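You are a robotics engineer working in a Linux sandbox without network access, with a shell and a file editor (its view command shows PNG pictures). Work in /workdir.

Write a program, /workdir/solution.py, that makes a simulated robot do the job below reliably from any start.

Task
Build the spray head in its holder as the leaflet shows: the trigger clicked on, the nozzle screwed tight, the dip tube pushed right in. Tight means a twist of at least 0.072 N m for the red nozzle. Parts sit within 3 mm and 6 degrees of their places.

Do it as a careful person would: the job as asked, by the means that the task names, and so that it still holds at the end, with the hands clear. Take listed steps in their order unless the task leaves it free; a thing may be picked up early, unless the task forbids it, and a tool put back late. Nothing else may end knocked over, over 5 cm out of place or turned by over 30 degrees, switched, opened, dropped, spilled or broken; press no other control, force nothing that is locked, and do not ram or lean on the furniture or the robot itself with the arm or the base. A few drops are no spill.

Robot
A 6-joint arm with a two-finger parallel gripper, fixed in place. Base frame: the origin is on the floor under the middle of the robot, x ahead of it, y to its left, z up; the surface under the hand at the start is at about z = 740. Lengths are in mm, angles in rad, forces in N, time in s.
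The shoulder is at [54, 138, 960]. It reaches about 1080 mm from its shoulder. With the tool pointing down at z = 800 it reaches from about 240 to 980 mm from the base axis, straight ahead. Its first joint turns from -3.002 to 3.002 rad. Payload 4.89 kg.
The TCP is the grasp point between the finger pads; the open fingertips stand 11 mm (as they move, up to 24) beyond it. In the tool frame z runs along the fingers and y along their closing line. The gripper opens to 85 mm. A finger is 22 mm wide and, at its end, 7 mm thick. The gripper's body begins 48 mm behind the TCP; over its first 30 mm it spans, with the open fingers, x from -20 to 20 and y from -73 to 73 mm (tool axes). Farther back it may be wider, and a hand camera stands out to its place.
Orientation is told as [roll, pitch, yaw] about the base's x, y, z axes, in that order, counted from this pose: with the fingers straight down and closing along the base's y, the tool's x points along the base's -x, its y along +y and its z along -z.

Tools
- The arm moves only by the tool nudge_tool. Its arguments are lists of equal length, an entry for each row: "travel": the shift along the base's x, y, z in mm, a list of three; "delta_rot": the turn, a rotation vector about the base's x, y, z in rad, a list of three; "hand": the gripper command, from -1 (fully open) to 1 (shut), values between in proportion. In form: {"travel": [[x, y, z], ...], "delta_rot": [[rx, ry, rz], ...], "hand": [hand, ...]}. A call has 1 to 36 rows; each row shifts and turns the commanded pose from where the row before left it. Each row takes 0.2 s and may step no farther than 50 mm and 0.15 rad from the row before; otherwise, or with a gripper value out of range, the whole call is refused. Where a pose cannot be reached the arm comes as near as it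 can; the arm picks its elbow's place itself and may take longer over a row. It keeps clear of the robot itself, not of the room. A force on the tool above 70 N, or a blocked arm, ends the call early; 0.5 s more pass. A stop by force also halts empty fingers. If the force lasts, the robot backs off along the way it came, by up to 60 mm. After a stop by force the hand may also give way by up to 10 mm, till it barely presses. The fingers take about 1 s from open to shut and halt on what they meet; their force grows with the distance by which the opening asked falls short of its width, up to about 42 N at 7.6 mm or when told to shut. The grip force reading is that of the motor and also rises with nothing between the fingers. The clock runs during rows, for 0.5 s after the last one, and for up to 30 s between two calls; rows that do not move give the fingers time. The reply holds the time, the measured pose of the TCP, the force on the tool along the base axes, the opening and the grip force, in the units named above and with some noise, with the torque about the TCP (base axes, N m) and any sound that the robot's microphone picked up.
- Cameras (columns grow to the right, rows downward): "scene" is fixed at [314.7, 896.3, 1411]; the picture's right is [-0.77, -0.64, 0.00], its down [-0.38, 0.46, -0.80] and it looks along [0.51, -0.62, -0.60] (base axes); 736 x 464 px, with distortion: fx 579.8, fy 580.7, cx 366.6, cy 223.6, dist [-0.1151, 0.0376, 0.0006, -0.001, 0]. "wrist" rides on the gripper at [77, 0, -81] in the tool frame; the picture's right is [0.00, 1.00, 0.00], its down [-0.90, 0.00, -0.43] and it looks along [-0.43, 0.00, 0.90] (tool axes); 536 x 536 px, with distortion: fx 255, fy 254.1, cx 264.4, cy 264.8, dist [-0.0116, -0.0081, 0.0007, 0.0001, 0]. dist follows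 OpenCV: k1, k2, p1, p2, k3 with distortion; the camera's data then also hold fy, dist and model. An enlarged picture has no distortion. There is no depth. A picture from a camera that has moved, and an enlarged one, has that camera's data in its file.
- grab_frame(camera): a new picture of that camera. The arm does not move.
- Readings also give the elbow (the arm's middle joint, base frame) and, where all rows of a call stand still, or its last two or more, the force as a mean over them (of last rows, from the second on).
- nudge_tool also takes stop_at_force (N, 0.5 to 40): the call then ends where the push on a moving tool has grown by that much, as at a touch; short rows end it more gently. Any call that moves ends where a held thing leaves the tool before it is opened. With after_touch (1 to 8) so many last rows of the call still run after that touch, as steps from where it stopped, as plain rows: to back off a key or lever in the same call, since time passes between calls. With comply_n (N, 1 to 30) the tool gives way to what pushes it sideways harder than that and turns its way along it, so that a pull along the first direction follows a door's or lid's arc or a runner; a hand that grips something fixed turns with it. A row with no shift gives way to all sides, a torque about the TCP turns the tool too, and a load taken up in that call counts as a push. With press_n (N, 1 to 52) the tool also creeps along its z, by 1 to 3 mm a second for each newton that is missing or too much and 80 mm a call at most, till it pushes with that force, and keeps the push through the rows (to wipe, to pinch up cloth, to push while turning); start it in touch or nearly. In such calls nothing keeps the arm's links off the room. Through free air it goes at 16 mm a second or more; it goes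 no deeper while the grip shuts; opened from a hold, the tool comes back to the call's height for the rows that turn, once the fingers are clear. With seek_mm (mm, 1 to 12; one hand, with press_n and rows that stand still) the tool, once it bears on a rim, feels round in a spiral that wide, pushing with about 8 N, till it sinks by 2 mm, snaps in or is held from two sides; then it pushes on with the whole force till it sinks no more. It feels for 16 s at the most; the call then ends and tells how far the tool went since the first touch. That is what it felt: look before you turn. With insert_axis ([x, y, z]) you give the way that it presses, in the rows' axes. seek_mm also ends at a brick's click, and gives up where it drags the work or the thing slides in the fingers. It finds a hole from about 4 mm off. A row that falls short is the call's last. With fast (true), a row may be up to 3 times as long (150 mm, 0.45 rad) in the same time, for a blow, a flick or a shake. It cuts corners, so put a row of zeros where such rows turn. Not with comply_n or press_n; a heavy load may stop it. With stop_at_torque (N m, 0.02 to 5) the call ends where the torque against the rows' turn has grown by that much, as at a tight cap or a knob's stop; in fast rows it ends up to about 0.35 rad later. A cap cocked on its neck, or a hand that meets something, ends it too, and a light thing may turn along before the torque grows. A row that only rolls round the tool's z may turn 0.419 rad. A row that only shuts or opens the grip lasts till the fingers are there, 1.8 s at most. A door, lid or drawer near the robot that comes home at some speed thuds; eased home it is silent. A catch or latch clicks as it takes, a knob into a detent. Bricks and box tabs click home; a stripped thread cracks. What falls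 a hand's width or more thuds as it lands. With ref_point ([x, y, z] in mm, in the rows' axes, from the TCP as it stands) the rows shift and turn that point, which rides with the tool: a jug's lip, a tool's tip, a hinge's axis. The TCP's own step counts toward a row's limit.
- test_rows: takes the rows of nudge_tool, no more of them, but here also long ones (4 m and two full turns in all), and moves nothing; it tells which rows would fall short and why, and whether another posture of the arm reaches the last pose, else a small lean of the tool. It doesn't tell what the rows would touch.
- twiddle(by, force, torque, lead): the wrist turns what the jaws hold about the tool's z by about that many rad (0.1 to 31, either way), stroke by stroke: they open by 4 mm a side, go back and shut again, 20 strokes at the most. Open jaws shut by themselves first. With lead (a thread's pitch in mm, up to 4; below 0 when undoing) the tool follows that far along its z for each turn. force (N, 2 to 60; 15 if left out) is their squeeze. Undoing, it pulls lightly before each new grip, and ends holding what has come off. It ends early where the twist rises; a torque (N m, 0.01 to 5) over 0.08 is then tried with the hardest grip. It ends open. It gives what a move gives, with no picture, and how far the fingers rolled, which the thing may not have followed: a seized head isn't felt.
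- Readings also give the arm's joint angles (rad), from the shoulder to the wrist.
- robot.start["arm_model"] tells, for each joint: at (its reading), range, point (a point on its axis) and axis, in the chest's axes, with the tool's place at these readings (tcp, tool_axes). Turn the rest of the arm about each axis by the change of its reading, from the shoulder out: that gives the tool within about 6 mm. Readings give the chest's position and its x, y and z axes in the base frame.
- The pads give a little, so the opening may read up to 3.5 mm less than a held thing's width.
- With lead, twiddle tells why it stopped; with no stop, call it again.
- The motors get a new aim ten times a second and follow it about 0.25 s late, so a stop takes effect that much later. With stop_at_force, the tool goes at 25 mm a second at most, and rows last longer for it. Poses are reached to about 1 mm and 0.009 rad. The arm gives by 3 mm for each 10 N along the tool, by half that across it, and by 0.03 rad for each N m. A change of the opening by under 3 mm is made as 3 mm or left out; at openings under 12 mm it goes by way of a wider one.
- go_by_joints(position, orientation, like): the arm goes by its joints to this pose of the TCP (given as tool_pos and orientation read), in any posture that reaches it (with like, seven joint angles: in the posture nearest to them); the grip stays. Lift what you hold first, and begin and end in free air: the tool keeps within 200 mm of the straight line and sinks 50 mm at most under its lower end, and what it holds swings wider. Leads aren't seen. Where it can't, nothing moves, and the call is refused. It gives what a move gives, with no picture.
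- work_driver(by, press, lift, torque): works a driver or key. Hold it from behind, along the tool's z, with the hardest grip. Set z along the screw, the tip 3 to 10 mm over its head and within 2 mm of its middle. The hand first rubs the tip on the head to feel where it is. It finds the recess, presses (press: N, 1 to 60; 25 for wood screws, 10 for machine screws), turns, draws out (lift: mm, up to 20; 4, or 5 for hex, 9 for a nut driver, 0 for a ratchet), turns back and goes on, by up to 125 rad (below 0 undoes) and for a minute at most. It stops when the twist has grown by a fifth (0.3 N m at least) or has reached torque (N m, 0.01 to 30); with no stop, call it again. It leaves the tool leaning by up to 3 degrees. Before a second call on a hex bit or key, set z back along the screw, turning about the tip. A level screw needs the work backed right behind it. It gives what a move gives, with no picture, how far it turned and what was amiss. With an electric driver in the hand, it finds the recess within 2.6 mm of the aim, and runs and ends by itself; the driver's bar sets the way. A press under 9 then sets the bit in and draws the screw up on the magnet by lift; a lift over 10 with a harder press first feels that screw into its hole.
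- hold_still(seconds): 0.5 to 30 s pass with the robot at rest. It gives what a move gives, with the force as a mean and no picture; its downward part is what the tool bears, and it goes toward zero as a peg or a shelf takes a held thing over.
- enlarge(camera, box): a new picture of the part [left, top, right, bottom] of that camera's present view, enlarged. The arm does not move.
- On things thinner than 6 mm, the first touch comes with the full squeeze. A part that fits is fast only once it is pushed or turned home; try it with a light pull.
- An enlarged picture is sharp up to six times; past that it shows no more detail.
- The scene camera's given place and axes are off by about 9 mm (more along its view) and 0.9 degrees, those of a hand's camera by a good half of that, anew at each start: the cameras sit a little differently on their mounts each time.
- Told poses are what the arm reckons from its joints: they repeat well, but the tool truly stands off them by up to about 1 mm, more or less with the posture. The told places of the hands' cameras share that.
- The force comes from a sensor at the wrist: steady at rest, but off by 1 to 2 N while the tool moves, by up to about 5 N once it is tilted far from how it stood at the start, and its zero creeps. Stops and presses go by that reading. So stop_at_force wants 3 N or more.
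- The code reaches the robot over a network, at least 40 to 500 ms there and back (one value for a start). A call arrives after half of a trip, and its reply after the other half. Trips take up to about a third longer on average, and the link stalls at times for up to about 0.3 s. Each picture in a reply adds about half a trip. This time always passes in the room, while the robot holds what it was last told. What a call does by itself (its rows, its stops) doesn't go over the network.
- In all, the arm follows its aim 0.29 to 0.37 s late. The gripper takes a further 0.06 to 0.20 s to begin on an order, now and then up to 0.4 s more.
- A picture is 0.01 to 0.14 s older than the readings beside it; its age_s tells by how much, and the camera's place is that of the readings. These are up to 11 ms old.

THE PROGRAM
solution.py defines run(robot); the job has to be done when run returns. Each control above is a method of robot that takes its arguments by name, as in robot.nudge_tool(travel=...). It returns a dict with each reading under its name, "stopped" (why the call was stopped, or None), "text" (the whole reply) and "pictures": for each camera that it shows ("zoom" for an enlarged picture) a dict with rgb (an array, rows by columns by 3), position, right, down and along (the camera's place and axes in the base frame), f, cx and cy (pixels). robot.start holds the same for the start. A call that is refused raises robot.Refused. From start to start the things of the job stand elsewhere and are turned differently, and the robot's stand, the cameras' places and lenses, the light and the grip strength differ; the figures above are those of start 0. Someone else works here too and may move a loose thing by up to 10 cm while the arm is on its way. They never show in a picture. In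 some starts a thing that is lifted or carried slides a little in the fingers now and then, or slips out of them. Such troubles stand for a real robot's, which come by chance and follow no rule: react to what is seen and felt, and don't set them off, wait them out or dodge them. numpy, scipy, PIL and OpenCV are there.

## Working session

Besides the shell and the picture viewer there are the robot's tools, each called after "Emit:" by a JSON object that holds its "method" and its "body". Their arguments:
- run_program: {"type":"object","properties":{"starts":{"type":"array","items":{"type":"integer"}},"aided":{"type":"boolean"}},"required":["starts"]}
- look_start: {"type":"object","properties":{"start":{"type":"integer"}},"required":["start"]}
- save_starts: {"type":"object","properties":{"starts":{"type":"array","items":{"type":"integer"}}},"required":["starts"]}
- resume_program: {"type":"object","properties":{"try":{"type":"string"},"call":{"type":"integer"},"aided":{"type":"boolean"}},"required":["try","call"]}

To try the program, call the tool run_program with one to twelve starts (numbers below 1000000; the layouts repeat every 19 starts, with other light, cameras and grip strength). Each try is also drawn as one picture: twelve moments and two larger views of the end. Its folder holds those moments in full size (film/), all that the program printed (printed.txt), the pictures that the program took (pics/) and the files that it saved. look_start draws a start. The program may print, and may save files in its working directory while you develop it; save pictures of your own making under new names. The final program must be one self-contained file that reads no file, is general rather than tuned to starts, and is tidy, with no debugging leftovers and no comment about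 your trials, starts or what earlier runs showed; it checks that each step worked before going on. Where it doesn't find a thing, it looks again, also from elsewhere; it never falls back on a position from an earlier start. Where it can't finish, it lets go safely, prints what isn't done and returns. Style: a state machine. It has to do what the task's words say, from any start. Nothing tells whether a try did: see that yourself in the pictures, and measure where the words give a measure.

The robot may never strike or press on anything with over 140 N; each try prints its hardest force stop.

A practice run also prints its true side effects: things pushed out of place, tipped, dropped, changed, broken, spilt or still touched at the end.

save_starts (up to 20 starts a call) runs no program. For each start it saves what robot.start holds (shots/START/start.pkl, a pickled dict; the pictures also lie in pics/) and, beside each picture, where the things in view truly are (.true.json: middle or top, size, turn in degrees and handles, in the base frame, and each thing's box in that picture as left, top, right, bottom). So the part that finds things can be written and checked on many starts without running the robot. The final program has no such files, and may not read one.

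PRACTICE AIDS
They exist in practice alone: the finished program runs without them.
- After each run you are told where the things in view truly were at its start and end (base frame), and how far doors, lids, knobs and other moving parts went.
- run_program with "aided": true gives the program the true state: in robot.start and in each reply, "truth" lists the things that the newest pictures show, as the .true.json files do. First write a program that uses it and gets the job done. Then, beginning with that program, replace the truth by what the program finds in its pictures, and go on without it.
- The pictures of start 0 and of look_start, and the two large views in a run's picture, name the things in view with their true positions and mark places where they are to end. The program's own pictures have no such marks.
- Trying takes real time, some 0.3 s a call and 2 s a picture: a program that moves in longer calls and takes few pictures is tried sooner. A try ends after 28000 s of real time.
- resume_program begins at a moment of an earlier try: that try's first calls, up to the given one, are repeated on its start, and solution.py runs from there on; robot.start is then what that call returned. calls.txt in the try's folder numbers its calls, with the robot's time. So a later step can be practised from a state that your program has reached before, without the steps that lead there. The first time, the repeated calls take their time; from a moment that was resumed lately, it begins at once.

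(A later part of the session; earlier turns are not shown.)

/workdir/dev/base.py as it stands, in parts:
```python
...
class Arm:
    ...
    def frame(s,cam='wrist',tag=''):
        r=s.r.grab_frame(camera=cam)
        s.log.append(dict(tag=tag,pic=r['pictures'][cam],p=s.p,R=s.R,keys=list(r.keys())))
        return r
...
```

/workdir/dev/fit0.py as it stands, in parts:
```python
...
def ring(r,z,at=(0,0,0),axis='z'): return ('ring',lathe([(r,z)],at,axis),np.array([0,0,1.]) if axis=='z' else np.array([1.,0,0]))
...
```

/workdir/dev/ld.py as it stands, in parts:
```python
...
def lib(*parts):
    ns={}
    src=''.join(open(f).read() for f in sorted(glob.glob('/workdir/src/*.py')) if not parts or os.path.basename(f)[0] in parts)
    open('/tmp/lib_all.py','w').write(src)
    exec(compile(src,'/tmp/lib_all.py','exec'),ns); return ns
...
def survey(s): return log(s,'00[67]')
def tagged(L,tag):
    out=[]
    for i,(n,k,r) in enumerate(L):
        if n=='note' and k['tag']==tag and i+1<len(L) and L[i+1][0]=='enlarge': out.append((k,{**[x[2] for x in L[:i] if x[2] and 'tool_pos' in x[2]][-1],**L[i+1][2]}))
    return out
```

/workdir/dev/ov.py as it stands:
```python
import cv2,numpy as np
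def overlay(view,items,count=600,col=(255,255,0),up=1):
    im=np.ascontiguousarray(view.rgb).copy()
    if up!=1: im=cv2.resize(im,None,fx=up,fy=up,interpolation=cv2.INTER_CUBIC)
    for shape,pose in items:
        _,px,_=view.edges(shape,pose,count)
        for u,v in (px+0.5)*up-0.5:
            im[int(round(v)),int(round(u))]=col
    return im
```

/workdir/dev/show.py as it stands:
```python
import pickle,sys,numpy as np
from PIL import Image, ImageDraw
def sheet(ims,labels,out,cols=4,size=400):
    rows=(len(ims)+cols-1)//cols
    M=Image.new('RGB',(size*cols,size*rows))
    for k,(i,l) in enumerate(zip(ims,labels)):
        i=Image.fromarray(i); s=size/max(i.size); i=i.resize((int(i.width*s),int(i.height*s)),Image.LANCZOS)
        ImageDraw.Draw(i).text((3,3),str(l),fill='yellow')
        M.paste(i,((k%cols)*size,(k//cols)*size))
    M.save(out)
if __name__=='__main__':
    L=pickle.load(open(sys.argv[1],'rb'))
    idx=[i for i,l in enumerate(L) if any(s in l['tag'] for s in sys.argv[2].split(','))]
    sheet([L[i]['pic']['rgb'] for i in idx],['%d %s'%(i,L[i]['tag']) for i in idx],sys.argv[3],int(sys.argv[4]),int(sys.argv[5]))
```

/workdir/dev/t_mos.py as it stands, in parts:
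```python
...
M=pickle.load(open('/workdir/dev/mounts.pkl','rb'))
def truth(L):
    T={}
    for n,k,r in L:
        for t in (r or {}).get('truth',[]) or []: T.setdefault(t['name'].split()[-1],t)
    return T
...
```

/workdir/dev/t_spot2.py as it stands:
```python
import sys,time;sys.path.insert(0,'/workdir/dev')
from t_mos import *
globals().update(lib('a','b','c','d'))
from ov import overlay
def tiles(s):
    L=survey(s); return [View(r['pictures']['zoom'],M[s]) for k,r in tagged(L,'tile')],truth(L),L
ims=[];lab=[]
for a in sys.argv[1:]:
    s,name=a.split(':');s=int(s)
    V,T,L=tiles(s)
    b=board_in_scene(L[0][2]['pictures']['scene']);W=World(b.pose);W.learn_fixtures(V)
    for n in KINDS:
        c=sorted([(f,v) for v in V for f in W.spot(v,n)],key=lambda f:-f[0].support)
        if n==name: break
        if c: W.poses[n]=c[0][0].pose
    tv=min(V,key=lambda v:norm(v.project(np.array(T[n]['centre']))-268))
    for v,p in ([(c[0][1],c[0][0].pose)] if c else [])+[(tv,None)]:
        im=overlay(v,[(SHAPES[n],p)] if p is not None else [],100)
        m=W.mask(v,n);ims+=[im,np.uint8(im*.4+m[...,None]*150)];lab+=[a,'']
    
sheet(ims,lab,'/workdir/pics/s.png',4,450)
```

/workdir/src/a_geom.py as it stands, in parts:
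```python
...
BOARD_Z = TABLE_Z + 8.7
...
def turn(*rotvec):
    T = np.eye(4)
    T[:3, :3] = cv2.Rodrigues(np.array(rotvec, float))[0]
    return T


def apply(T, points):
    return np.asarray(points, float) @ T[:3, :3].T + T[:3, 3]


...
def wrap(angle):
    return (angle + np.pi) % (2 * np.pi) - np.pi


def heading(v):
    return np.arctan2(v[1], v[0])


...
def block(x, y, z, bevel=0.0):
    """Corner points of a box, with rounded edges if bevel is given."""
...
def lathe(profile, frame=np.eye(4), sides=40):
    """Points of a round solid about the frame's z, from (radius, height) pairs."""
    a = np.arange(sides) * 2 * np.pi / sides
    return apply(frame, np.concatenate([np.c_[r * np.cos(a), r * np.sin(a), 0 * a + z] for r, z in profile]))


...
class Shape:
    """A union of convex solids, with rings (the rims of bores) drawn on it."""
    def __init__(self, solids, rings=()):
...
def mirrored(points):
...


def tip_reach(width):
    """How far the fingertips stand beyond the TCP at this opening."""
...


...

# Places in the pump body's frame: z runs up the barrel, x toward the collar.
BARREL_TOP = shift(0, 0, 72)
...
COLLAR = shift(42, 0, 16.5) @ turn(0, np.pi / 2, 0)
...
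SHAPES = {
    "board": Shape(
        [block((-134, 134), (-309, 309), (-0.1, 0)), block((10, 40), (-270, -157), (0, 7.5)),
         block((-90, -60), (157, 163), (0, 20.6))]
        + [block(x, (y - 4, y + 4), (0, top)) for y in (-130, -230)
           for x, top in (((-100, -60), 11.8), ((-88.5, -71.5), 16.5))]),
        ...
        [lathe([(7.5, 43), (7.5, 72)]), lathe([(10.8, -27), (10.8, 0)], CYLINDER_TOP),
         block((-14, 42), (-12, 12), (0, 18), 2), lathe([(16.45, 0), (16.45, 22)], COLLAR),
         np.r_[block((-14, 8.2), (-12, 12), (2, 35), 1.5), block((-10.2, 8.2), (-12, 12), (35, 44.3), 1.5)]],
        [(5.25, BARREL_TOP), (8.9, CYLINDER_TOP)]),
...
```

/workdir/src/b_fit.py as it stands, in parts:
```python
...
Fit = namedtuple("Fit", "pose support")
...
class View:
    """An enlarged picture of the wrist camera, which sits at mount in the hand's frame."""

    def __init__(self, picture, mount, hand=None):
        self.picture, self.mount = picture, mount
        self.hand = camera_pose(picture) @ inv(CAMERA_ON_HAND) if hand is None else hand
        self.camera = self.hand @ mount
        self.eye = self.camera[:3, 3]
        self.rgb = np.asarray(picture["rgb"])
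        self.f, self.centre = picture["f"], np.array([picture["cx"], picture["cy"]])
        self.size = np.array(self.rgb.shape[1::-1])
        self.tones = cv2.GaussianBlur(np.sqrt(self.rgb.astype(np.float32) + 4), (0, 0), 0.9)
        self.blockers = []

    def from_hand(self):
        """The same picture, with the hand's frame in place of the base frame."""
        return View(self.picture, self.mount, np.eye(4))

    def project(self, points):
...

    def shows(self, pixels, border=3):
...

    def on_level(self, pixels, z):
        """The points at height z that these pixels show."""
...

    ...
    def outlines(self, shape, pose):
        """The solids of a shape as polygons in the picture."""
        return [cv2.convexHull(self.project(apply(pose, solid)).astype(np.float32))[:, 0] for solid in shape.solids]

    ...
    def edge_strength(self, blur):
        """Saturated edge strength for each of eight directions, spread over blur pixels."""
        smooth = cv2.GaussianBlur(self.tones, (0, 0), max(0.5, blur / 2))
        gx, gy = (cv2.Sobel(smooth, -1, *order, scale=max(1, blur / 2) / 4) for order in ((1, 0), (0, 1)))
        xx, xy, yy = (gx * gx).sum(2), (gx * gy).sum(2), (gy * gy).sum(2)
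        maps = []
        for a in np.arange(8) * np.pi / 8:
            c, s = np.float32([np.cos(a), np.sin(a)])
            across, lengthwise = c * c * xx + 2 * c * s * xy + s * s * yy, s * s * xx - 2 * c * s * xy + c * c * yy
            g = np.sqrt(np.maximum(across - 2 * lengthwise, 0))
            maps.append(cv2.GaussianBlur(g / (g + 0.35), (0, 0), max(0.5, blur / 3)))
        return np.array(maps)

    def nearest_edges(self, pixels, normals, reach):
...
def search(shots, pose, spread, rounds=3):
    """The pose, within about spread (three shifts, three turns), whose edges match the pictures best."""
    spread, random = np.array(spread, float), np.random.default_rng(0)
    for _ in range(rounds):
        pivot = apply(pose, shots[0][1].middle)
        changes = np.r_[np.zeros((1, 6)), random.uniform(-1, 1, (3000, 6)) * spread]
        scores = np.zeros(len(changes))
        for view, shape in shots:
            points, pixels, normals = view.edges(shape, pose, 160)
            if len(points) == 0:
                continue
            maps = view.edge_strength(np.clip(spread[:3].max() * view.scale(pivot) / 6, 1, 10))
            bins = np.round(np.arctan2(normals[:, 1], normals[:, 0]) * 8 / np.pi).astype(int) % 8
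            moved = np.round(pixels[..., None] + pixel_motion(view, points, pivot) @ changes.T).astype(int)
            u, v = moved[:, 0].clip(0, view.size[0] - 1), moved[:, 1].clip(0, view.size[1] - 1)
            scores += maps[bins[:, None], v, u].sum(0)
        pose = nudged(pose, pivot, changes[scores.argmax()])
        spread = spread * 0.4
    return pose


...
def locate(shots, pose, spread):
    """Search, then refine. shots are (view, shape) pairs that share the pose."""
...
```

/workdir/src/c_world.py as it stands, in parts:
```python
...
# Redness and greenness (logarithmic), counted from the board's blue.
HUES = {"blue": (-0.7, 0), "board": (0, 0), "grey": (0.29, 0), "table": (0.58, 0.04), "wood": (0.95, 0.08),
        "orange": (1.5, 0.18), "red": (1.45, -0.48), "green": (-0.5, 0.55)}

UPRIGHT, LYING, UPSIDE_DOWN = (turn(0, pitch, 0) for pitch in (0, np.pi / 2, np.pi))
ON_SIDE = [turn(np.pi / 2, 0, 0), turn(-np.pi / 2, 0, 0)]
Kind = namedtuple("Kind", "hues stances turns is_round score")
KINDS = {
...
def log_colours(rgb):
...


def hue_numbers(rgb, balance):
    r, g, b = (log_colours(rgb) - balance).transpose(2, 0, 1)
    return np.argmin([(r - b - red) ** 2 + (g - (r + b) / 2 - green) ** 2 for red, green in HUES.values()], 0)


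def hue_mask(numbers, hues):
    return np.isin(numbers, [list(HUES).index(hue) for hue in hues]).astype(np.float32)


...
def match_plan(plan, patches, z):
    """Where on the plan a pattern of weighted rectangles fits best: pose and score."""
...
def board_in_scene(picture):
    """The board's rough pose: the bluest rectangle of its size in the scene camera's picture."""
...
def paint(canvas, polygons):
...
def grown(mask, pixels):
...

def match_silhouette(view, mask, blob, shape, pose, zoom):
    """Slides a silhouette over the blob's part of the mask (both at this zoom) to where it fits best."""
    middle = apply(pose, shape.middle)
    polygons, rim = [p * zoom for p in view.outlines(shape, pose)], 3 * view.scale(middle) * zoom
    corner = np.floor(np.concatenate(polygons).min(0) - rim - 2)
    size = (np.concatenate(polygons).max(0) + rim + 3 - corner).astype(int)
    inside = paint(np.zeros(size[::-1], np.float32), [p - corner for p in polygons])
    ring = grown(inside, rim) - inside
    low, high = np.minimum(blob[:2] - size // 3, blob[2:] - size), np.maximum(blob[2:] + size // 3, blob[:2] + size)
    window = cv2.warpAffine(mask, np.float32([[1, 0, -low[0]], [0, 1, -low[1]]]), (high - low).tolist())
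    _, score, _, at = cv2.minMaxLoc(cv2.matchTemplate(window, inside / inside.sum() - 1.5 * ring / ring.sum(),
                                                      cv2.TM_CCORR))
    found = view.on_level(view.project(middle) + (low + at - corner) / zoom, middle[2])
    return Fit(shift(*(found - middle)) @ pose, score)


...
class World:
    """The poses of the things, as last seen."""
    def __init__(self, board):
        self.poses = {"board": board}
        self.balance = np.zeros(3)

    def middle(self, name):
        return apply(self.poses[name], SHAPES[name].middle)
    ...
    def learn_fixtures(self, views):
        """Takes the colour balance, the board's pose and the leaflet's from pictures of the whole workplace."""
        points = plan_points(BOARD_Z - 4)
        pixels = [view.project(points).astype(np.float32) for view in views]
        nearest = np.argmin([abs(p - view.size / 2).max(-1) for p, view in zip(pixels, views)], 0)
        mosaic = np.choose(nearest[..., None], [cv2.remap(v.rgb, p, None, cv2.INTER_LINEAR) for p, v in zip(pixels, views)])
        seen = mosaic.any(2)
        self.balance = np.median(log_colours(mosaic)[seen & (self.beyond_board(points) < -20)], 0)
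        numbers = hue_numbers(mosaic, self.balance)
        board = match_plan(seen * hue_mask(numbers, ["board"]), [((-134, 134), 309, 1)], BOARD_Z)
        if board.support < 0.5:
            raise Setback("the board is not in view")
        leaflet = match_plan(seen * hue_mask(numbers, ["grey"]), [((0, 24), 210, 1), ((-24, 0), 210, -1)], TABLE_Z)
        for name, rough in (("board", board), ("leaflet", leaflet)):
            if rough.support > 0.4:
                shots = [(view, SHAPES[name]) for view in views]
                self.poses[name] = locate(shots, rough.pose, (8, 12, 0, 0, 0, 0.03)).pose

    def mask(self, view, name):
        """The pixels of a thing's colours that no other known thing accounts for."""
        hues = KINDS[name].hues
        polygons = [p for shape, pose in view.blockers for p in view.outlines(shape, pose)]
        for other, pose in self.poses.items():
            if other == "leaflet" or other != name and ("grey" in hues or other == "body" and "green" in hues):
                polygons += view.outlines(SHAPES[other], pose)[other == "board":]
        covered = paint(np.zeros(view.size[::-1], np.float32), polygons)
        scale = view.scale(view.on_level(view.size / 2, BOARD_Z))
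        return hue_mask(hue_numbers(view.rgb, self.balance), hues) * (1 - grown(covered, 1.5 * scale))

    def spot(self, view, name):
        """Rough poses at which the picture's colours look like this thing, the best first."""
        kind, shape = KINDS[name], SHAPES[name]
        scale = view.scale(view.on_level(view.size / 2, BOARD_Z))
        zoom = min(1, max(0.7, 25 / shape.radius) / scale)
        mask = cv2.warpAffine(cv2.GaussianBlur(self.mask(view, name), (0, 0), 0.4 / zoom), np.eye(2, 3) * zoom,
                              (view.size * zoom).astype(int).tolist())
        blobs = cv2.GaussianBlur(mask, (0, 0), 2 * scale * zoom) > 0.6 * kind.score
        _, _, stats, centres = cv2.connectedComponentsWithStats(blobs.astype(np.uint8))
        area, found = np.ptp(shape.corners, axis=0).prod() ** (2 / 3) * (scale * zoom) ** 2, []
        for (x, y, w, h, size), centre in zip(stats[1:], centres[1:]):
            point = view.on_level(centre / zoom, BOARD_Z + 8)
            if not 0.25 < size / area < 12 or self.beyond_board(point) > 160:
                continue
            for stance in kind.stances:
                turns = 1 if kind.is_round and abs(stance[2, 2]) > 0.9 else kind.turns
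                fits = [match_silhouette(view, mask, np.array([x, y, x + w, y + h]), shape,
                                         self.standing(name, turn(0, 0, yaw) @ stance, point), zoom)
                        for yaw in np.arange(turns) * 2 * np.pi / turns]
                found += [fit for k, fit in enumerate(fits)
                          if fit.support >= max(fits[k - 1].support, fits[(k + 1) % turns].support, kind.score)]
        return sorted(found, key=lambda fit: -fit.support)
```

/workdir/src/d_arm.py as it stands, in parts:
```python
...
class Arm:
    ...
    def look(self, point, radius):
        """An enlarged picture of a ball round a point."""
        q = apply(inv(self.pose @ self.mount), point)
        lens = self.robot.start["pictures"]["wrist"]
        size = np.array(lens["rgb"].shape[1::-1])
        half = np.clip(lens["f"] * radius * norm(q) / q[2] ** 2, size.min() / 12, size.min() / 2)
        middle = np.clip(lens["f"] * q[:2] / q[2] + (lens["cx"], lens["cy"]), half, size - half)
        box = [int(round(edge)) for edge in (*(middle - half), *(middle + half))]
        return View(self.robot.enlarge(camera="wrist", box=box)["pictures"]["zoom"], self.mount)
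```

View /workdir/pics/s.png

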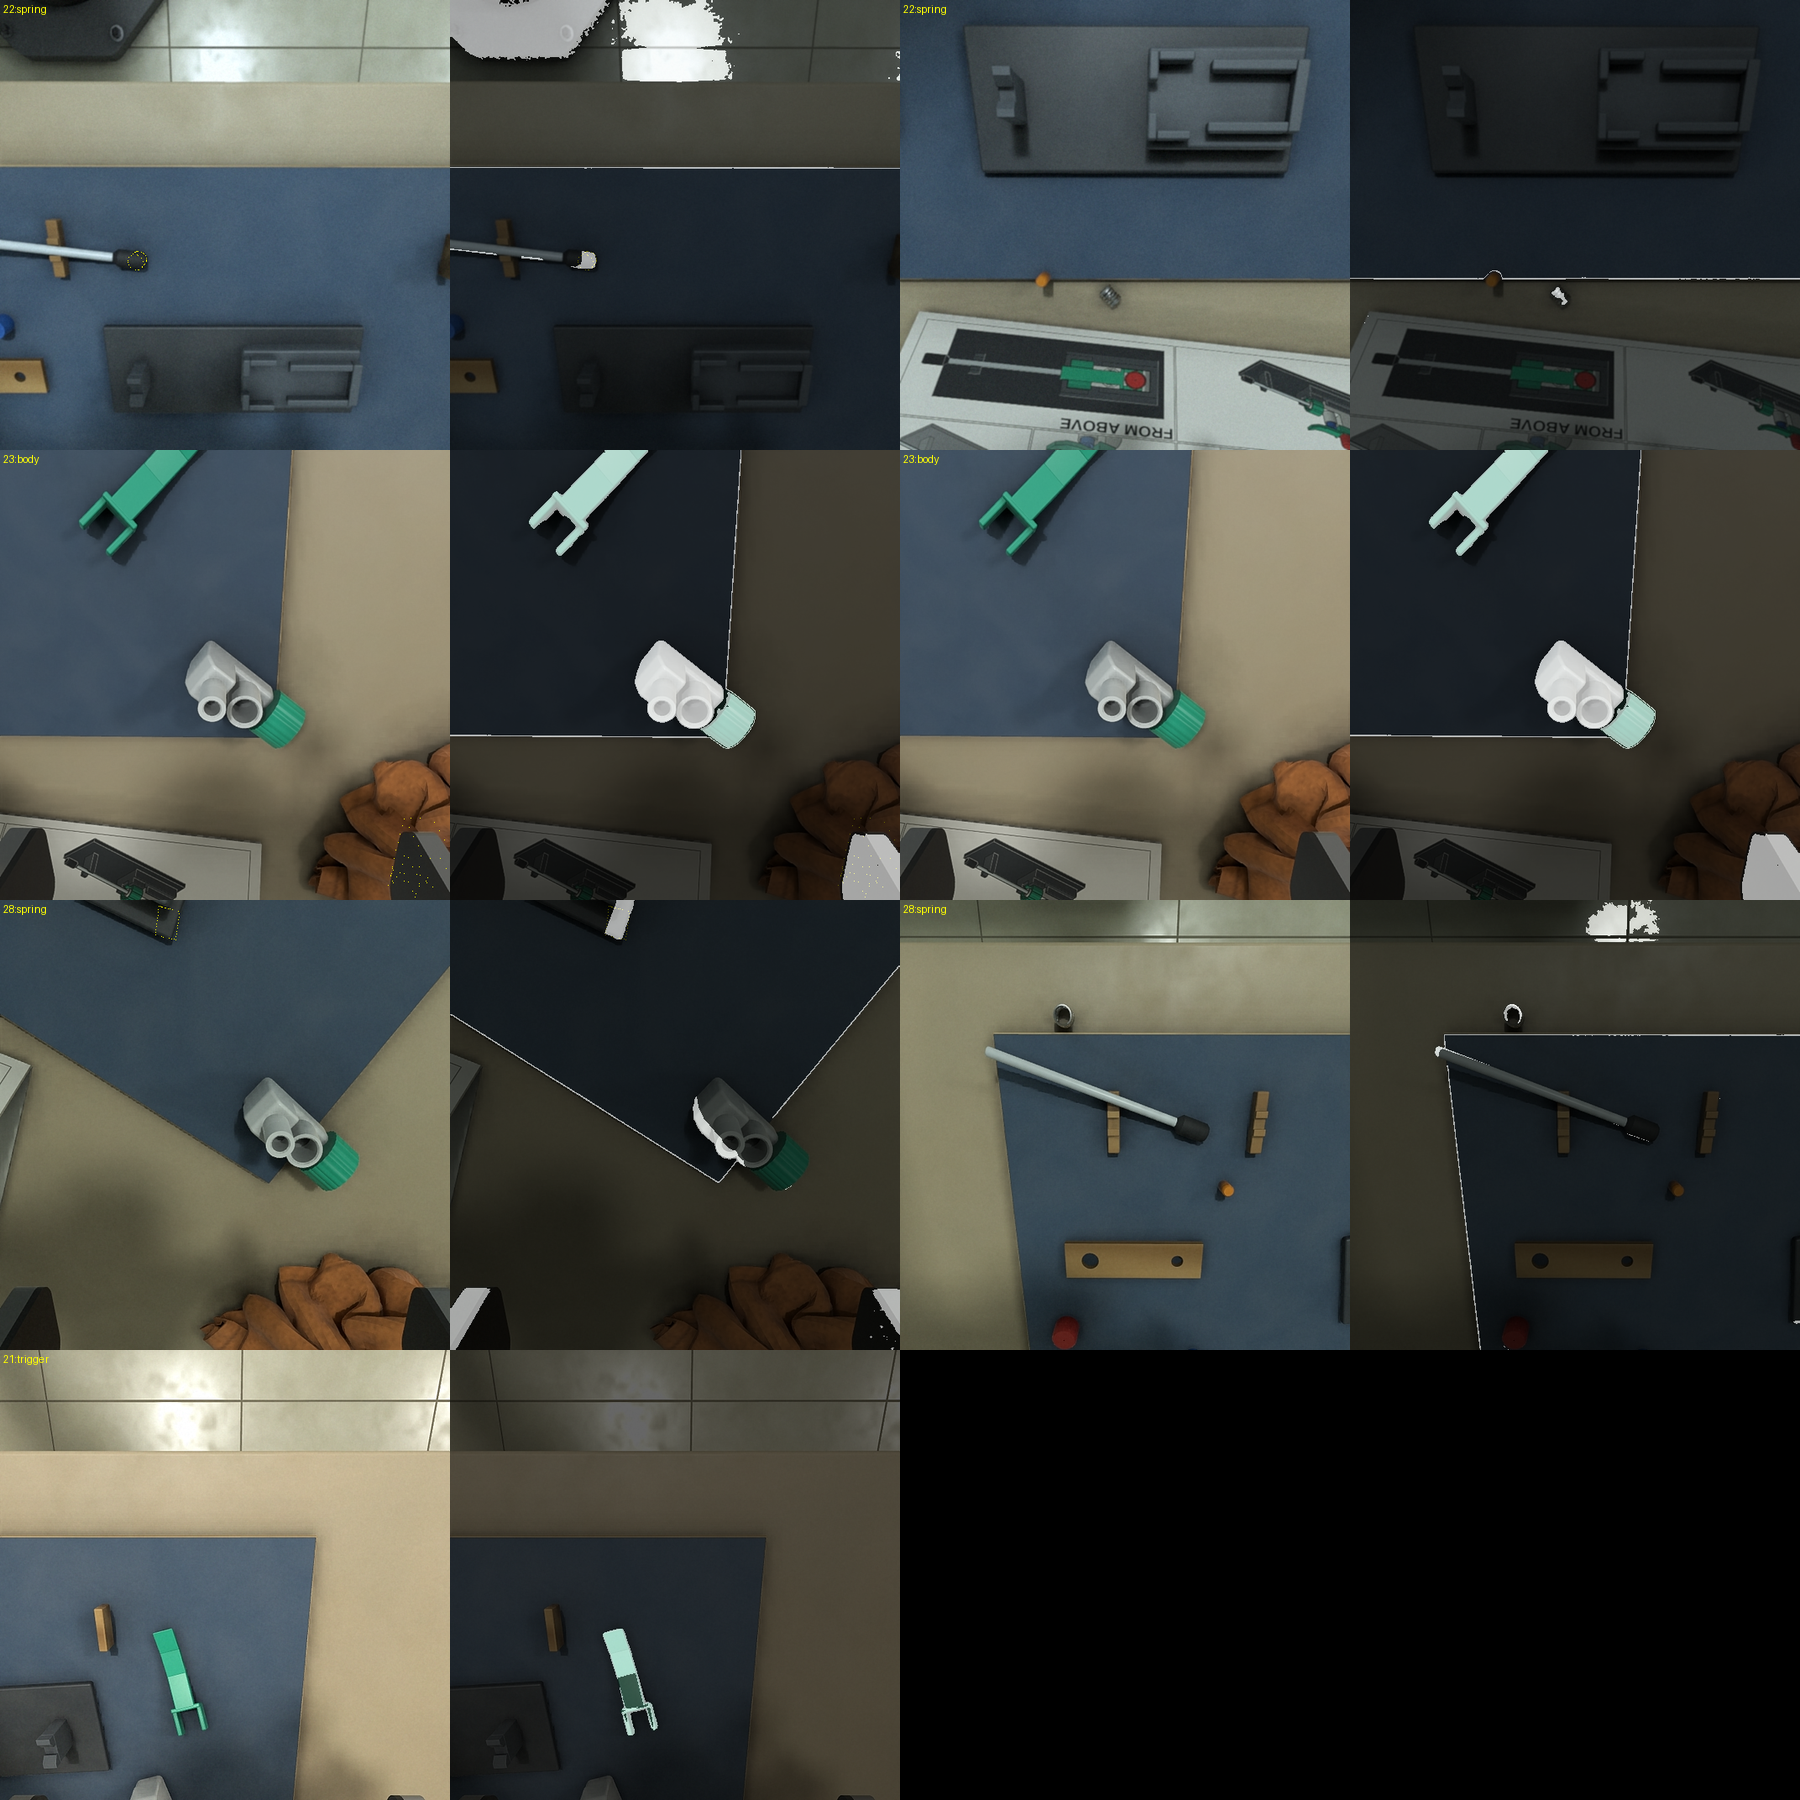

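```bash
cd /workdir && python3 - <<'E'
s=open('src/c_world.py').read()
s=s.replace('''        "orange": (1.5, 0.18), "red": (1.45, -0.48), "green": (-0.5, 0.55)}''','''        "orange": (1.5, 0.18), "red": (1.45, -0.48), "green": (-0.5, 0.55), "mint": (0.05, 0.24)}''')
a=s.index('Kind = namedtuple');b=s.index('PLAN = ')
s=s[:a]+'''
# stances: how a thing can rest; turns: headings tried; score: least colour match; tilt: how far off a stance it may be.
Kind = namedtuple("Kind", "hues stances turns is_round score tilt")
KINDS = {
    "holder": Kind(["grey"], [UPRIGHT], 48, False, 0.5, 0),
    "body": Kind(["grey", "green", "mint"], [UPRIGHT] + ON_SIDE, 24, False, 0.45, 0.15),
    "trigger": Kind(["green", "mint"], [turn(0, 0.367, 0), UPRIGHT, turn(0, np.pi + 0.2, 0)] + ON_SIDE, 36, False, 0.4, 0.2),
    "tube": Kind(["grey"], [LYING], 120, True, 0.35, 0.17),
    "nozzle": Kind(["red"], [UPRIGHT, LYING, UPSIDE_DOWN], 16, True, 0.5, 0.15),
    "piston": Kind(["blue"], [UPRIGHT, LYING, UPSIDE_DOWN], 16, True, 0.45, 0.15),
    "pin": Kind(["orange"], [UPRIGHT, LYING], 16, True, 0.35, 0.15),
    "spring": Kind(["grey"], [UPRIGHT, LYING], 16, True, 0.25, 0.15),
}
'''+s[b:]
a=s.index('    def mask(self');b=s.index('    def spot(self')
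s=s[:a]+'''    def mask(self, view, name):
        """The pixels of a thing's colours that no other known thing accounts for."""
        hues, scale = KINDS[name].hues, view.scale(view.on_level(view.size / 2, BOARD_Z))
        mask = hue_mask(hue_numbers(view.rgb, self.balance), hues)
        if name == "spring":
            grey = cv2.cvtColor(view.rgb, cv2.COLOR_RGB2GRAY)
            mask = np.maximum(mask, np.float32(0.5) * (grey < 0.7 * cv2.medianBlur(grey, 2 * round(16 * scale) + 1)))
        polygons = [p for shape, pose in view.blockers for p in view.outlines(shape, pose)]
        for other, pose in self.poses.items():
            if other == "leaflet" or other != name and ("grey" in hues or other == "body" and "green" in hues):
                polygons += view.outlines(SHAPES[other], pose)[other == "board":]
        return mask * (1 - grown(paint(np.zeros_like(mask), polygons), 2 * scale))

'''+s[b:]
s=s.replace('''        return sorted(found, key=lambda fit: -fit.support)
''','''        return found

    def settle(self, name, views, rough):
        """Fits a thing's edges, from a rough pose, in those pictures that show it."""
        kind, shape = KINDS[name], SHAPES[name]
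        shots = [(view, shape) for view in views if view.shows(view.project(apply(rough, shape.corners))).mean() > 0.2]
        if not shots:
            return Fit(rough, 0.0)
        depth = 10 if max(norm(view.eye - shots[0][0].eye) for view, _ in shots) > 50 and kind.tilt else 0
        swing, tilt = 2 * np.pi / kind.turns, kind.tilt * (depth > 0)
        reach = 3 + shape.radius / 15
        return locate(shots, rough, (reach, reach, depth, tilt, tilt, swing))

    def scan(self, views, names, tries=3):
        """Looks for these things, and forgets those that have gone from where the pictures show."""
        for name in names:
            rough = sorted((fit for view in views for fit in self.spot(view, name)
                            if not self.ruled_out(name, fit.pose)), key=lambda fit: -fit.support)[:tries]
            fits = [self.settle(name, views, fit.pose) for fit in rough]
            rated = [(fit.support + first.support, k) for k, (fit, first) in enumerate(zip(fits, rough))
                     if fit.support > 0.35]
            if rated:
                self.poses[name] = fits[max(rated)[1]].pose
            elif name in self.poses and any(view.shows(view.project(apply(self.poses[name], SHAPES[name].corners))).all()
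                                            for view in views):
                del self.poses[name]

    def ruled_out(self, name, pose):
        return any(other == name and norm((apply(pose, SHAPES[name].middle) - point)[:2]) < 8
                   for other, point in self.mirages)
''')
s=s.replace('''        self.balance = np.zeros(3)
''','''        self.balance = np.zeros(3)
        self.mirages = []
''')
open('src/c_world.py','w').write(s)
s=open('src/a_geom.py').read()
s=s.replace('''# Places in the pump body''','''def hand_boxes(shut, opened):
    """The room that the hand takes between two openings, as rows of x, |y| and z ranges in its own frame."""
    inner, outer, tip, back = shut / 2, opened / 2, max(tip_reach(shut), tip_reach(opened)), tip_reach(opened)
    return np.array([
        (-6.1, 6.1, inner, outer + 6.6, back - 37, tip), (-9.6, 9.6, inner, outer + 6.6, back - 37, tip - 1.4),
        (-11, 11, inner, outer + 6.6, back - 37, tip - 4.9),                                          # pads
        (-8, 8, inner, outer + 10, back - 37, tip - 4), (-8, 8, inner, outer + 14, back - 37, tip - 11),  # their backs
        (-14.5, 14.5, inner, outer + 39, back - 58, tip - 37), (-20, 20, inner, 60, -48, tip - 52),   # joints, links
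        (-20, 20, 0, 74, -100, -48), (-42, 42, 0, 44, -200, -98),                                     # palm, flange
        (-56, -30, 0, 18, -123, -83), (35, 100, 0, 22, -130, -84)])                                   # plug, camera


def fingers(width):
    """The fingers as far as the wrist camera sees them."""
    return Shape([solid for box in hand_boxes(width, width)[:6] for solid in mirrored(block(*box.reshape(3, 2)))])


# Places in the pump body''')
open('src/a_geom.py','w').write(s)
s=open('src/b_fit.py').read()
s=s.replace('''    def __init__(self, picture, mount, hand=None):
        self.picture, self.mount = picture, mount
''','''    def __init__(self, picture, mount, width, hand=None):
        self.picture, self.mount, self.width = picture, mount, width
''').replace("        self.blockers = []\n","        self.blockers = [(fingers(width), self.hand)]\n        self.strengths = {}\n").replace("return View(self.picture, self.mount, np.eye(4))","return View(self.picture, self.mount, self.width, np.eye(4))")
s=s.replace('''        smooth = cv2.GaussianBlur(self.tones, (0, 0), max(0.5, blur / 2))''','''        if blur in self.strengths:
            return self.strengths[blur]
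        smooth = cv2.GaussianBlur(self.tones, (0, 0), max(0.5, blur / 2))''').replace("        return np.array(maps)\n","        self.strengths[blur] = np.array(maps)\n        return self.strengths[blur]\n")
s=s.replace("view.edge_strength(np.clip(spread[:3].max() * view.scale(pivot) / 6, 1, 10))","view.edge_strength(int(np.clip(spread[:3].max() * view.scale(pivot) / 6 + 0.5, 1, 10)))")
s=s.replace('''        return [cv2.convexHull(self.project(apply(pose, solid)).astype(np.float32))[:, 0] for solid in shape.solids]''','''        return [cv2.convexHull(self.project(apply(pose, solid)).clip(-2e4, 2e4).astype(np.float32))[:, 0]
                for solid in shape.solids]''')
open('src/b_fit.py','w').write(s)
s=open('src/d_arm.py').read()
s=s.replace('''["zoom"], self.mount)''','''["zoom"], self.mount, self.width)''')
open('src/d_arm.py','w').write(s)
E
cat > dev/t_spot.py <<'E'
import sys,time;sys.path.insert(0,'/workdir/dev')
from t_mos import *
globals().update(lib('a','b','c','d'))
np.set_printoptions(precision=1,suppress=True,linewidth=150)
def tiles(s):
    L=survey(s); return [View(r['pictures']['zoom'],M[s],85.2) for k,r in tagged(L,'tile')],truth(L),L
for s in map(int,sys.argv[1:]):
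    V,T,L=tiles(s);t=time.time()
    b=board_in_scene(L[0][2]['pictures']['scene']);W=World(b.pose);W.learn_fixtures(V)
    o=f"{s}"
    for n in KINDS:
        c=sorted([f for v in V for f in W.spot(v,n)],key=lambda f:-f.support) if n in('spring','body','pin') else []
        W.scan(V,[n])
        if n not in W.poses: o+=f' | {n} NONE';continue
        e=W.middle(n)-T[n]['centre'];f=W.settle(n,V,W.poses[n])
        dy=np.degrees(wrap(heading(W.poses[n][:3,2 if n=='tube' else 0])-np.radians(T[n]['yaw'])))
        far=[f.support for f in c if norm(apply(f.pose,SHAPES[n].middle)[:2]-T[n]['centre'][:2])>35]
        o+=f" | {n} {f.support:.2f} e{norm(e[:2]):.0f},{e[2]:.0f}{'!!' if norm(e)>5 else ''}"+(f' y{dy:.0f}' if n in('holder','body','trigger','tube') else '')+(f' c{c[0].support:.2f}' if c else '')+(f' fp{far[0]:.2f}' if far else '')
    print(o,f' {time.time()-t:.0f}s')
E
export OMP_NUM_THREADS=1 OPENBLAS_NUM_THREADS=1; (python3 dev/t_spot.py 19 20 21 22 23 24 25 26 27 28 > /tmp/a.txt 2>&1 & python3 dev/t_spot.py 29 30 31 32 33 34 35 36 37 > /tmp/b.txt 2>&1; wait); cat /tmp/a.txt /tmp/b.txt
```

```text
19 | holder 0.87 e1,-0 y-0 | body 0.86 e1,1 y0 c0.66 fp0.49 | trigger 0.92 e0,1 y1 | tube 0.98 e1,-2 y1 | nozzle 0.81 e1,-0 | piston 1.00 e3,6!! | pin 0.91 e1,1 c0.61 | spring 0.79 e5,-2!! c0.49 fp0.46  12s
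20 | holder 0.90 e1,-0 y0 | body 0.88 e1,-0 y-0 c0.75 fp0.55 | trigger 0.98 e0,-1 y-0 | tube 0.95 e1,-1 y-0 | nozzle 0.90 e1,-0 | piston 0.98 e1,-5!! | pin 0.87 e0,1 c0.63 | spring 0.97 e1,3 c0.71 fp0.49  11s
21 | holder 0.93 e2,-0 y1 | body 0.89 e2,-0 y0 c0.80 fp0.48 | trigger 0.89 e1,3 y-1 | tube 0.93 e1,-6!! y-0 | nozzle 0.89 e2,2 | piston 1.00 e2,-4 | pin 0.91 e2,1 c0.62 fp0.43 | spring 1.00 e3,-1 c0.78 fp0.42  10s
22 | holder 0.89 e2,-0 y0 | body 0.85 e2,1 y0 c0.65 fp0.62 | trigger 0.86 e2,-1 y-0 | tube 0.94 e3,2 y0 | nozzle 0.97 e2,0 | piston 0.98 e2,-5 | pin 0.77 e1,-0 c0.65 | spring 0.90 e2,8!! c0.51 fp0.50  12s
23 | holder 0.90 e2,-0 y-0 | body 0.59 e3,-0 y-174 c0.54 fp0.52 | trigger 0.94 e2,3 y1 | tube 0.92 e1,3 y0 | nozzle 0.89 e2,-0 | piston 0.98 e1,-1 | pin 0.94 e1,1 c0.60 | spring 0.95 e2,2 c0.82 fp0.56  12s
24 | holder 0.81 e2,-0 y0 | body 0.79 e2,1 y-0 c0.65 fp0.54 | trigger 0.79 e6,4!! y-2 | tube 0.95 e2,1 y0 | nozzle 0.99 e2,0 | piston 0.98 e2,-1 | pin 0.80 e1,-0 c0.68 | spring 0.87 e1,-0 c0.65 fp0.40  10s
25 | holder 0.90 e1,-0 y-0 | body 0.85 e1,1 y0 c0.87 fp0.56 | trigger 0.92 e2,-1 y-0 | tube 0.93 e1,1 y0 | nozzle 0.84 e1,2 | piston 0.98 e1,-5 | pin 0.89 e1,1 c0.59 | spring 0.94 e1,4 c0.82 fp0.51  11s
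26 | holder 0.94 e1,-0 y0 | body 0.63 e3,5!! y-178 c0.66 fp0.46 | trigger 0.90 e1,2 y-0 | tube 0.95 e0,1 y0 | nozzle 0.89 e1,2 | piston 1.00 e1,-4 | pin 0.92 e3,-3 c0.64 | spring 0.82 e2,-0 c0.80 fp0.33  9s
27 | holder 0.88 e1,-0 y-0 | body 0.51 e1,-4 y-173 c0.60 fp0.50 | trigger 0.94 e1,0 y1 | tube 0.96 e3,-9!! y-0 | nozzle 0.97 e2,0 | piston 0.96 e1,-5!! | pin 0.97 e1,2 c0.70 | spring 0.83 e2,-0 c0.77 fp0.45  11s
28 | holder 0.87 e1,-0 y1 | body 0.91 e1,1 y0 c0.62 fp0.45 | trigger 0.90 e0,-1 y-0 | tube 0.96 e2,-10!! y-0 | nozzle 0.92 e0,2 | piston 0.98 e1,-1 | pin 0.97 e2,10!! c0.58 | spring 1.00 e1,-0 c0.41 fp0.39  8s
29 | holder 0.94 e1,-0 y-0 | body 0.72 e2,-1 y176 c0.60 fp0.60 | trigger 0.90 e1,-1 y0 | tube 0.95 e1,1 y-0 | nozzle 0.96 e0,0 | piston 0.98 e1,-1 | pin 0.88 e1,0 c0.65 | spring 0.70 e370,-5!! c0.65 fp0.65  13s
30 | holder 0.92 e1,-0 y0 | body 0.61 e1,-0 y-174 c0.60 fp0.51 | trigger 0.99 e1,1 y-0 | tube 0.93 e2,1 y0 | nozzle 0.97 e1,0 | piston 0.99 e0,-4 | pin 0.97 e0,2 c0.70 | spring 0.99 e1,3 c0.83 fp0.43  11s
31 | holder 0.88 e1,-0 y0 | body 0.89 e1,1 y0 c0.75 | trigger 0.93 e1,-1 y-0 | tube 0.92 e4,-6!! y0 | nozzle 0.97 e1,0 | piston 0.99 e1,-5!! | pin 0.92 e1,2 c0.60 | spring 0.87 e0,-0 c0.59 fp0.44  9s
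32 | holder 0.87 e1,-0 y0 | body 0.83 e0,1 y0 c0.84 fp0.65 | trigger 0.93 e0,-1 y0 | tube 0.93 e1,-3 y1 | nozzle 0.90 e0,1 | piston 0.94 e0,1 | pin 0.82 e0,-0 c0.57 | spring 1.00 e1,-1 c0.66 fp0.50  11s
33 | holder 0.96 e2,-0 y0 | body 0.89 e3,-0 y0 c0.60 fp0.56 | trigger 0.96 e2,-1 y0 | tube 0.95 e2,1 y0 | nozzle 0.91 e2,-0 | piston 1.00 e2,1 | pin 0.91 e2,-0 c0.79 | spring 0.77 e479,-4!! c0.51 fp0.51  10s
34 | holder 0.84 e3,-0 y0 | body 0.90 e3,-1 y-0 c0.64 fp0.52 | trigger 0.82 e6,7!! y-3 | tube 0.94 e3,-2 y0 | nozzle 0.90 e3,-0 | piston 0.99 e3,-7!! | pin 0.95 e4,-0 c0.65 fp0.38 | spring 0.85 e1,-2 c0.58 fp0.44  11s
35 | holder 0.84 e1,-0 y-0 | body 0.85 e1,-0 y-0 c0.79 fp0.49 | trigger 0.91 e1,-2 y1 | tube 0.96 e1,-0 y-0 | nozzle 0.88 e1,1 | piston 0.99 e2,-1 | pin 0.94 e1,1 c0.62 | spring 1.00 e2,-0 c0.60 fp0.46  10s
36 | holder 0.86 e3,-0 y0 | body 0.88 e3,-0 y-1 c0.80 fp0.51 | trigger 0.90 e3,1 y-1 | tube 0.93 e3,1 y0 | nozzle 0.89 e3,-0 | piston 0.89 e1,-5 | pin 0.89 e3,-0 c0.60 | spring 0.88 e3,3 c0.63 fp0.40  10s
37 | holder 0.91 e1,-0 y0 | body 0.82 e1,-0 y-0 c0.70 fp0.58 | trigger 0.89 e0,1 y0 | tube 0.93 e1,1 y-1 | nozzle 0.77 e1,-0 | piston 0.89 e1,1 | pin 0.94 e1,1 c0.57 | spring 0.91 e4,-2 c0.68 fp0.33  10s
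```

```bash
cd /workdir && python3 - <<'E'
s=open('src/a_geom.py').read()
s=s.replace('''         block((-14, 42), (-12, 12), (0, 18), 2), lathe([(16.45, 0), (16.45, 22)], COLLAR),
         np.r_[block((-14, 8.2), (-12, 12), (2, 35), 1.5), block((-10.2, 8.2), (-12, 12), (35, 44.3), 1.5)]],''','''         np.r_[block((-14, 8.2), (-12, 12), (2, 35), 1.5), block((-10.2, 8.2), (-12, 12), (35, 44.3), 1.5)],
         block((-14, 42), (-12, 12), (0, 18), 2), lathe([(16.45, 0), (16.45, 22)], COLLAR)],''')
open('src/a_geom.py','w').write(s)
s=open('src/c_world.py').read()
s=s.replace('''HUES = {"blue": (-0.7, 0), "board": (0, 0), "grey": (0.29, 0), "table": (0.58, 0.04), "wood": (0.95, 0.08),
        "orange": (1.5, 0.18), "red": (1.45, -0.48), "green": (-0.5, 0.55), "mint": (0.05, 0.24)}''','''HUES = [("blue", -0.7, 0), ("board", 0, 0), ("grey", 0.29, 0), ("table", 0.58, 0.04), ("wood", 0.95, 0.08),
        ("orange", 1.5, 0.18), ("red", 1.45, -0.48), ("green", -0.5, 0.55), ("green", 0.05, 0.24)]''')
s=s.replace(', "mint"]',']')
s=s.replace("# stances: how","# hues: its colour, and that of its last solid; stances: how")
s=s.replace('''def hue_numbers(rgb, balance):
    r, g, b = (log_colours(rgb) - balance).transpose(2, 0, 1)
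    return np.argmin([(r - b - red) ** 2 + (g - (r + b) / 2 - green) ** 2 for red, green in HUES.values()], 0)


def hue_mask(numbers, hues):
    return np.isin(numbers, [list(HUES).index(hue) for hue in hues]).astype(np.float32)
''','''def hue_masks(rgb, balance, hues):
    r, g, b = (log_colours(rgb) - balance).transpose(2, 0, 1)
    nearest = np.argmin([(r - b - red) ** 2 + (g - (r + b) / 2 - green) ** 2 for _, red, green in HUES], 0)
    return [np.float32([name == hue for name, _, _ in HUES])[nearest] for hue in hues]
''')
s=s.replace('''        numbers = hue_numbers(mosaic, self.balance)
        board = match_plan(seen * hue_mask(numbers, ["board"]),''','''        blue, grey = hue_masks(mosaic, self.balance, ["board", "grey"])
        board = match_plan(seen * blue,''').replace('seen * hue_mask(numbers, ["grey"])','seen * grey')
s=s.replace("def match_silhouette(view, mask, blob","def match_silhouette(view, masks, blob").replace("the blob's part of the mask (both","the blob's part of the masks (both")
s=s.replace('''    window = cv2.warpAffine(mask, np.float32([[1, 0, -low[0]], [0, 1, -low[1]]]), (high - low).tolist())
    _, score, _, at = cv2.minMaxLoc(cv2.matchTemplate(window, inside / inside.sum() - 1.5 * ring / ring.sum(),
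                                                      cv2.TM_CCORR))
''','''    last = paint(np.zeros_like(inside), [polygons[-1] - corner])
    scores = 0
    for mask, area in zip(masks, [inside - last, last] if len(masks) > 1 else [inside]):
        window = cv2.warpAffine(mask, np.float32([[1, 0, -low[0]], [0, 1, -low[1]]]), (high - low).tolist())
        scores += cv2.matchTemplate(window, area / inside.sum() - 1.5 * ring / ring.sum(), cv2.TM_CCORR)
    _, score, _, at = cv2.minMaxLoc(scores)
''')
s=s.replace("def mask(self, view, name):","def masks(self, view, name):")
s=s.replace("        mask = hue_mask(hue_numbers(view.rgb, self.balance), hues)\n","        masks = hue_masks(view.rgb, self.balance, hues)\n")
s=s.replace("            mask = np.maximum(mask, np.float32(0.5) * (grey < 0.7 * cv2.medianBlur(grey, 2 * round(16 * scale) + 1)))","            dark = grey < 0.7 * cv2.medianBlur(grey, 2 * round(min(16 * scale, 100)) + 1)\n            masks = [np.maximum(masks[0], np.float32(0.5) * dark)]")
s=s.replace("        return mask * (1 - grown(paint(np.zeros_like(mask), polygons), 2 * scale))","        free = 1 - grown(paint(np.zeros_like(masks[0]), polygons), 2 * scale)\n        return [mask * free for mask in masks]")
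s=s.replace('''        mask = cv2.warpAffine(cv2.GaussianBlur(self.mask(view, name), (0, 0), 0.4 / zoom), np.eye(2, 3) * zoom,
                              (view.size * zoom).astype(int).tolist())
        blobs = cv2.GaussianBlur(mask, (0, 0)''','''        masks = [cv2.warpAffine(cv2.GaussianBlur(mask, (0, 0), 0.4 / zoom), np.eye(2, 3) * zoom,
                                (view.size * zoom).astype(int).tolist()) for mask in self.masks(view, name)]
        blobs = cv2.GaussianBlur(sum(masks), (0, 0)''').replace("match_silhouette(view, mask, np","match_silhouette(view, masks, np")
s=s.replace('''    def settle(self, name, views, rough):''','''    def settle(self, name, views, rough, close=False):''')
s=s.replace('''        depth = 10 if max(norm(view.eye - shots[0][0].eye) for view, _ in shots) > 50 and kind.tilt else 0
''','''        stereo = max(norm(view.eye - shots[0][0].eye) for view, _ in shots) > 50
        depth = 12 if stereo and name != "holder" and (close or name in ("trigger", "tube")) else 0
''')
open('src/c_world.py','w').write(s)
s=open('dev/t_spot2.py').read()
s=s.replace("M[s])","M[s],85.2)").replace("        if c: W.poses[n]=c[0][0].pose","        W.scan(V,[n])").replace("m=W.mask(v,n)","m=sum(W.masks(v,n))")
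open('dev/t_spot2.py','w').write(s)
E
python3 dev/t_spot2.py 29:spring 33:spring 22:spring 19:spring
```

```text
(no output)
```

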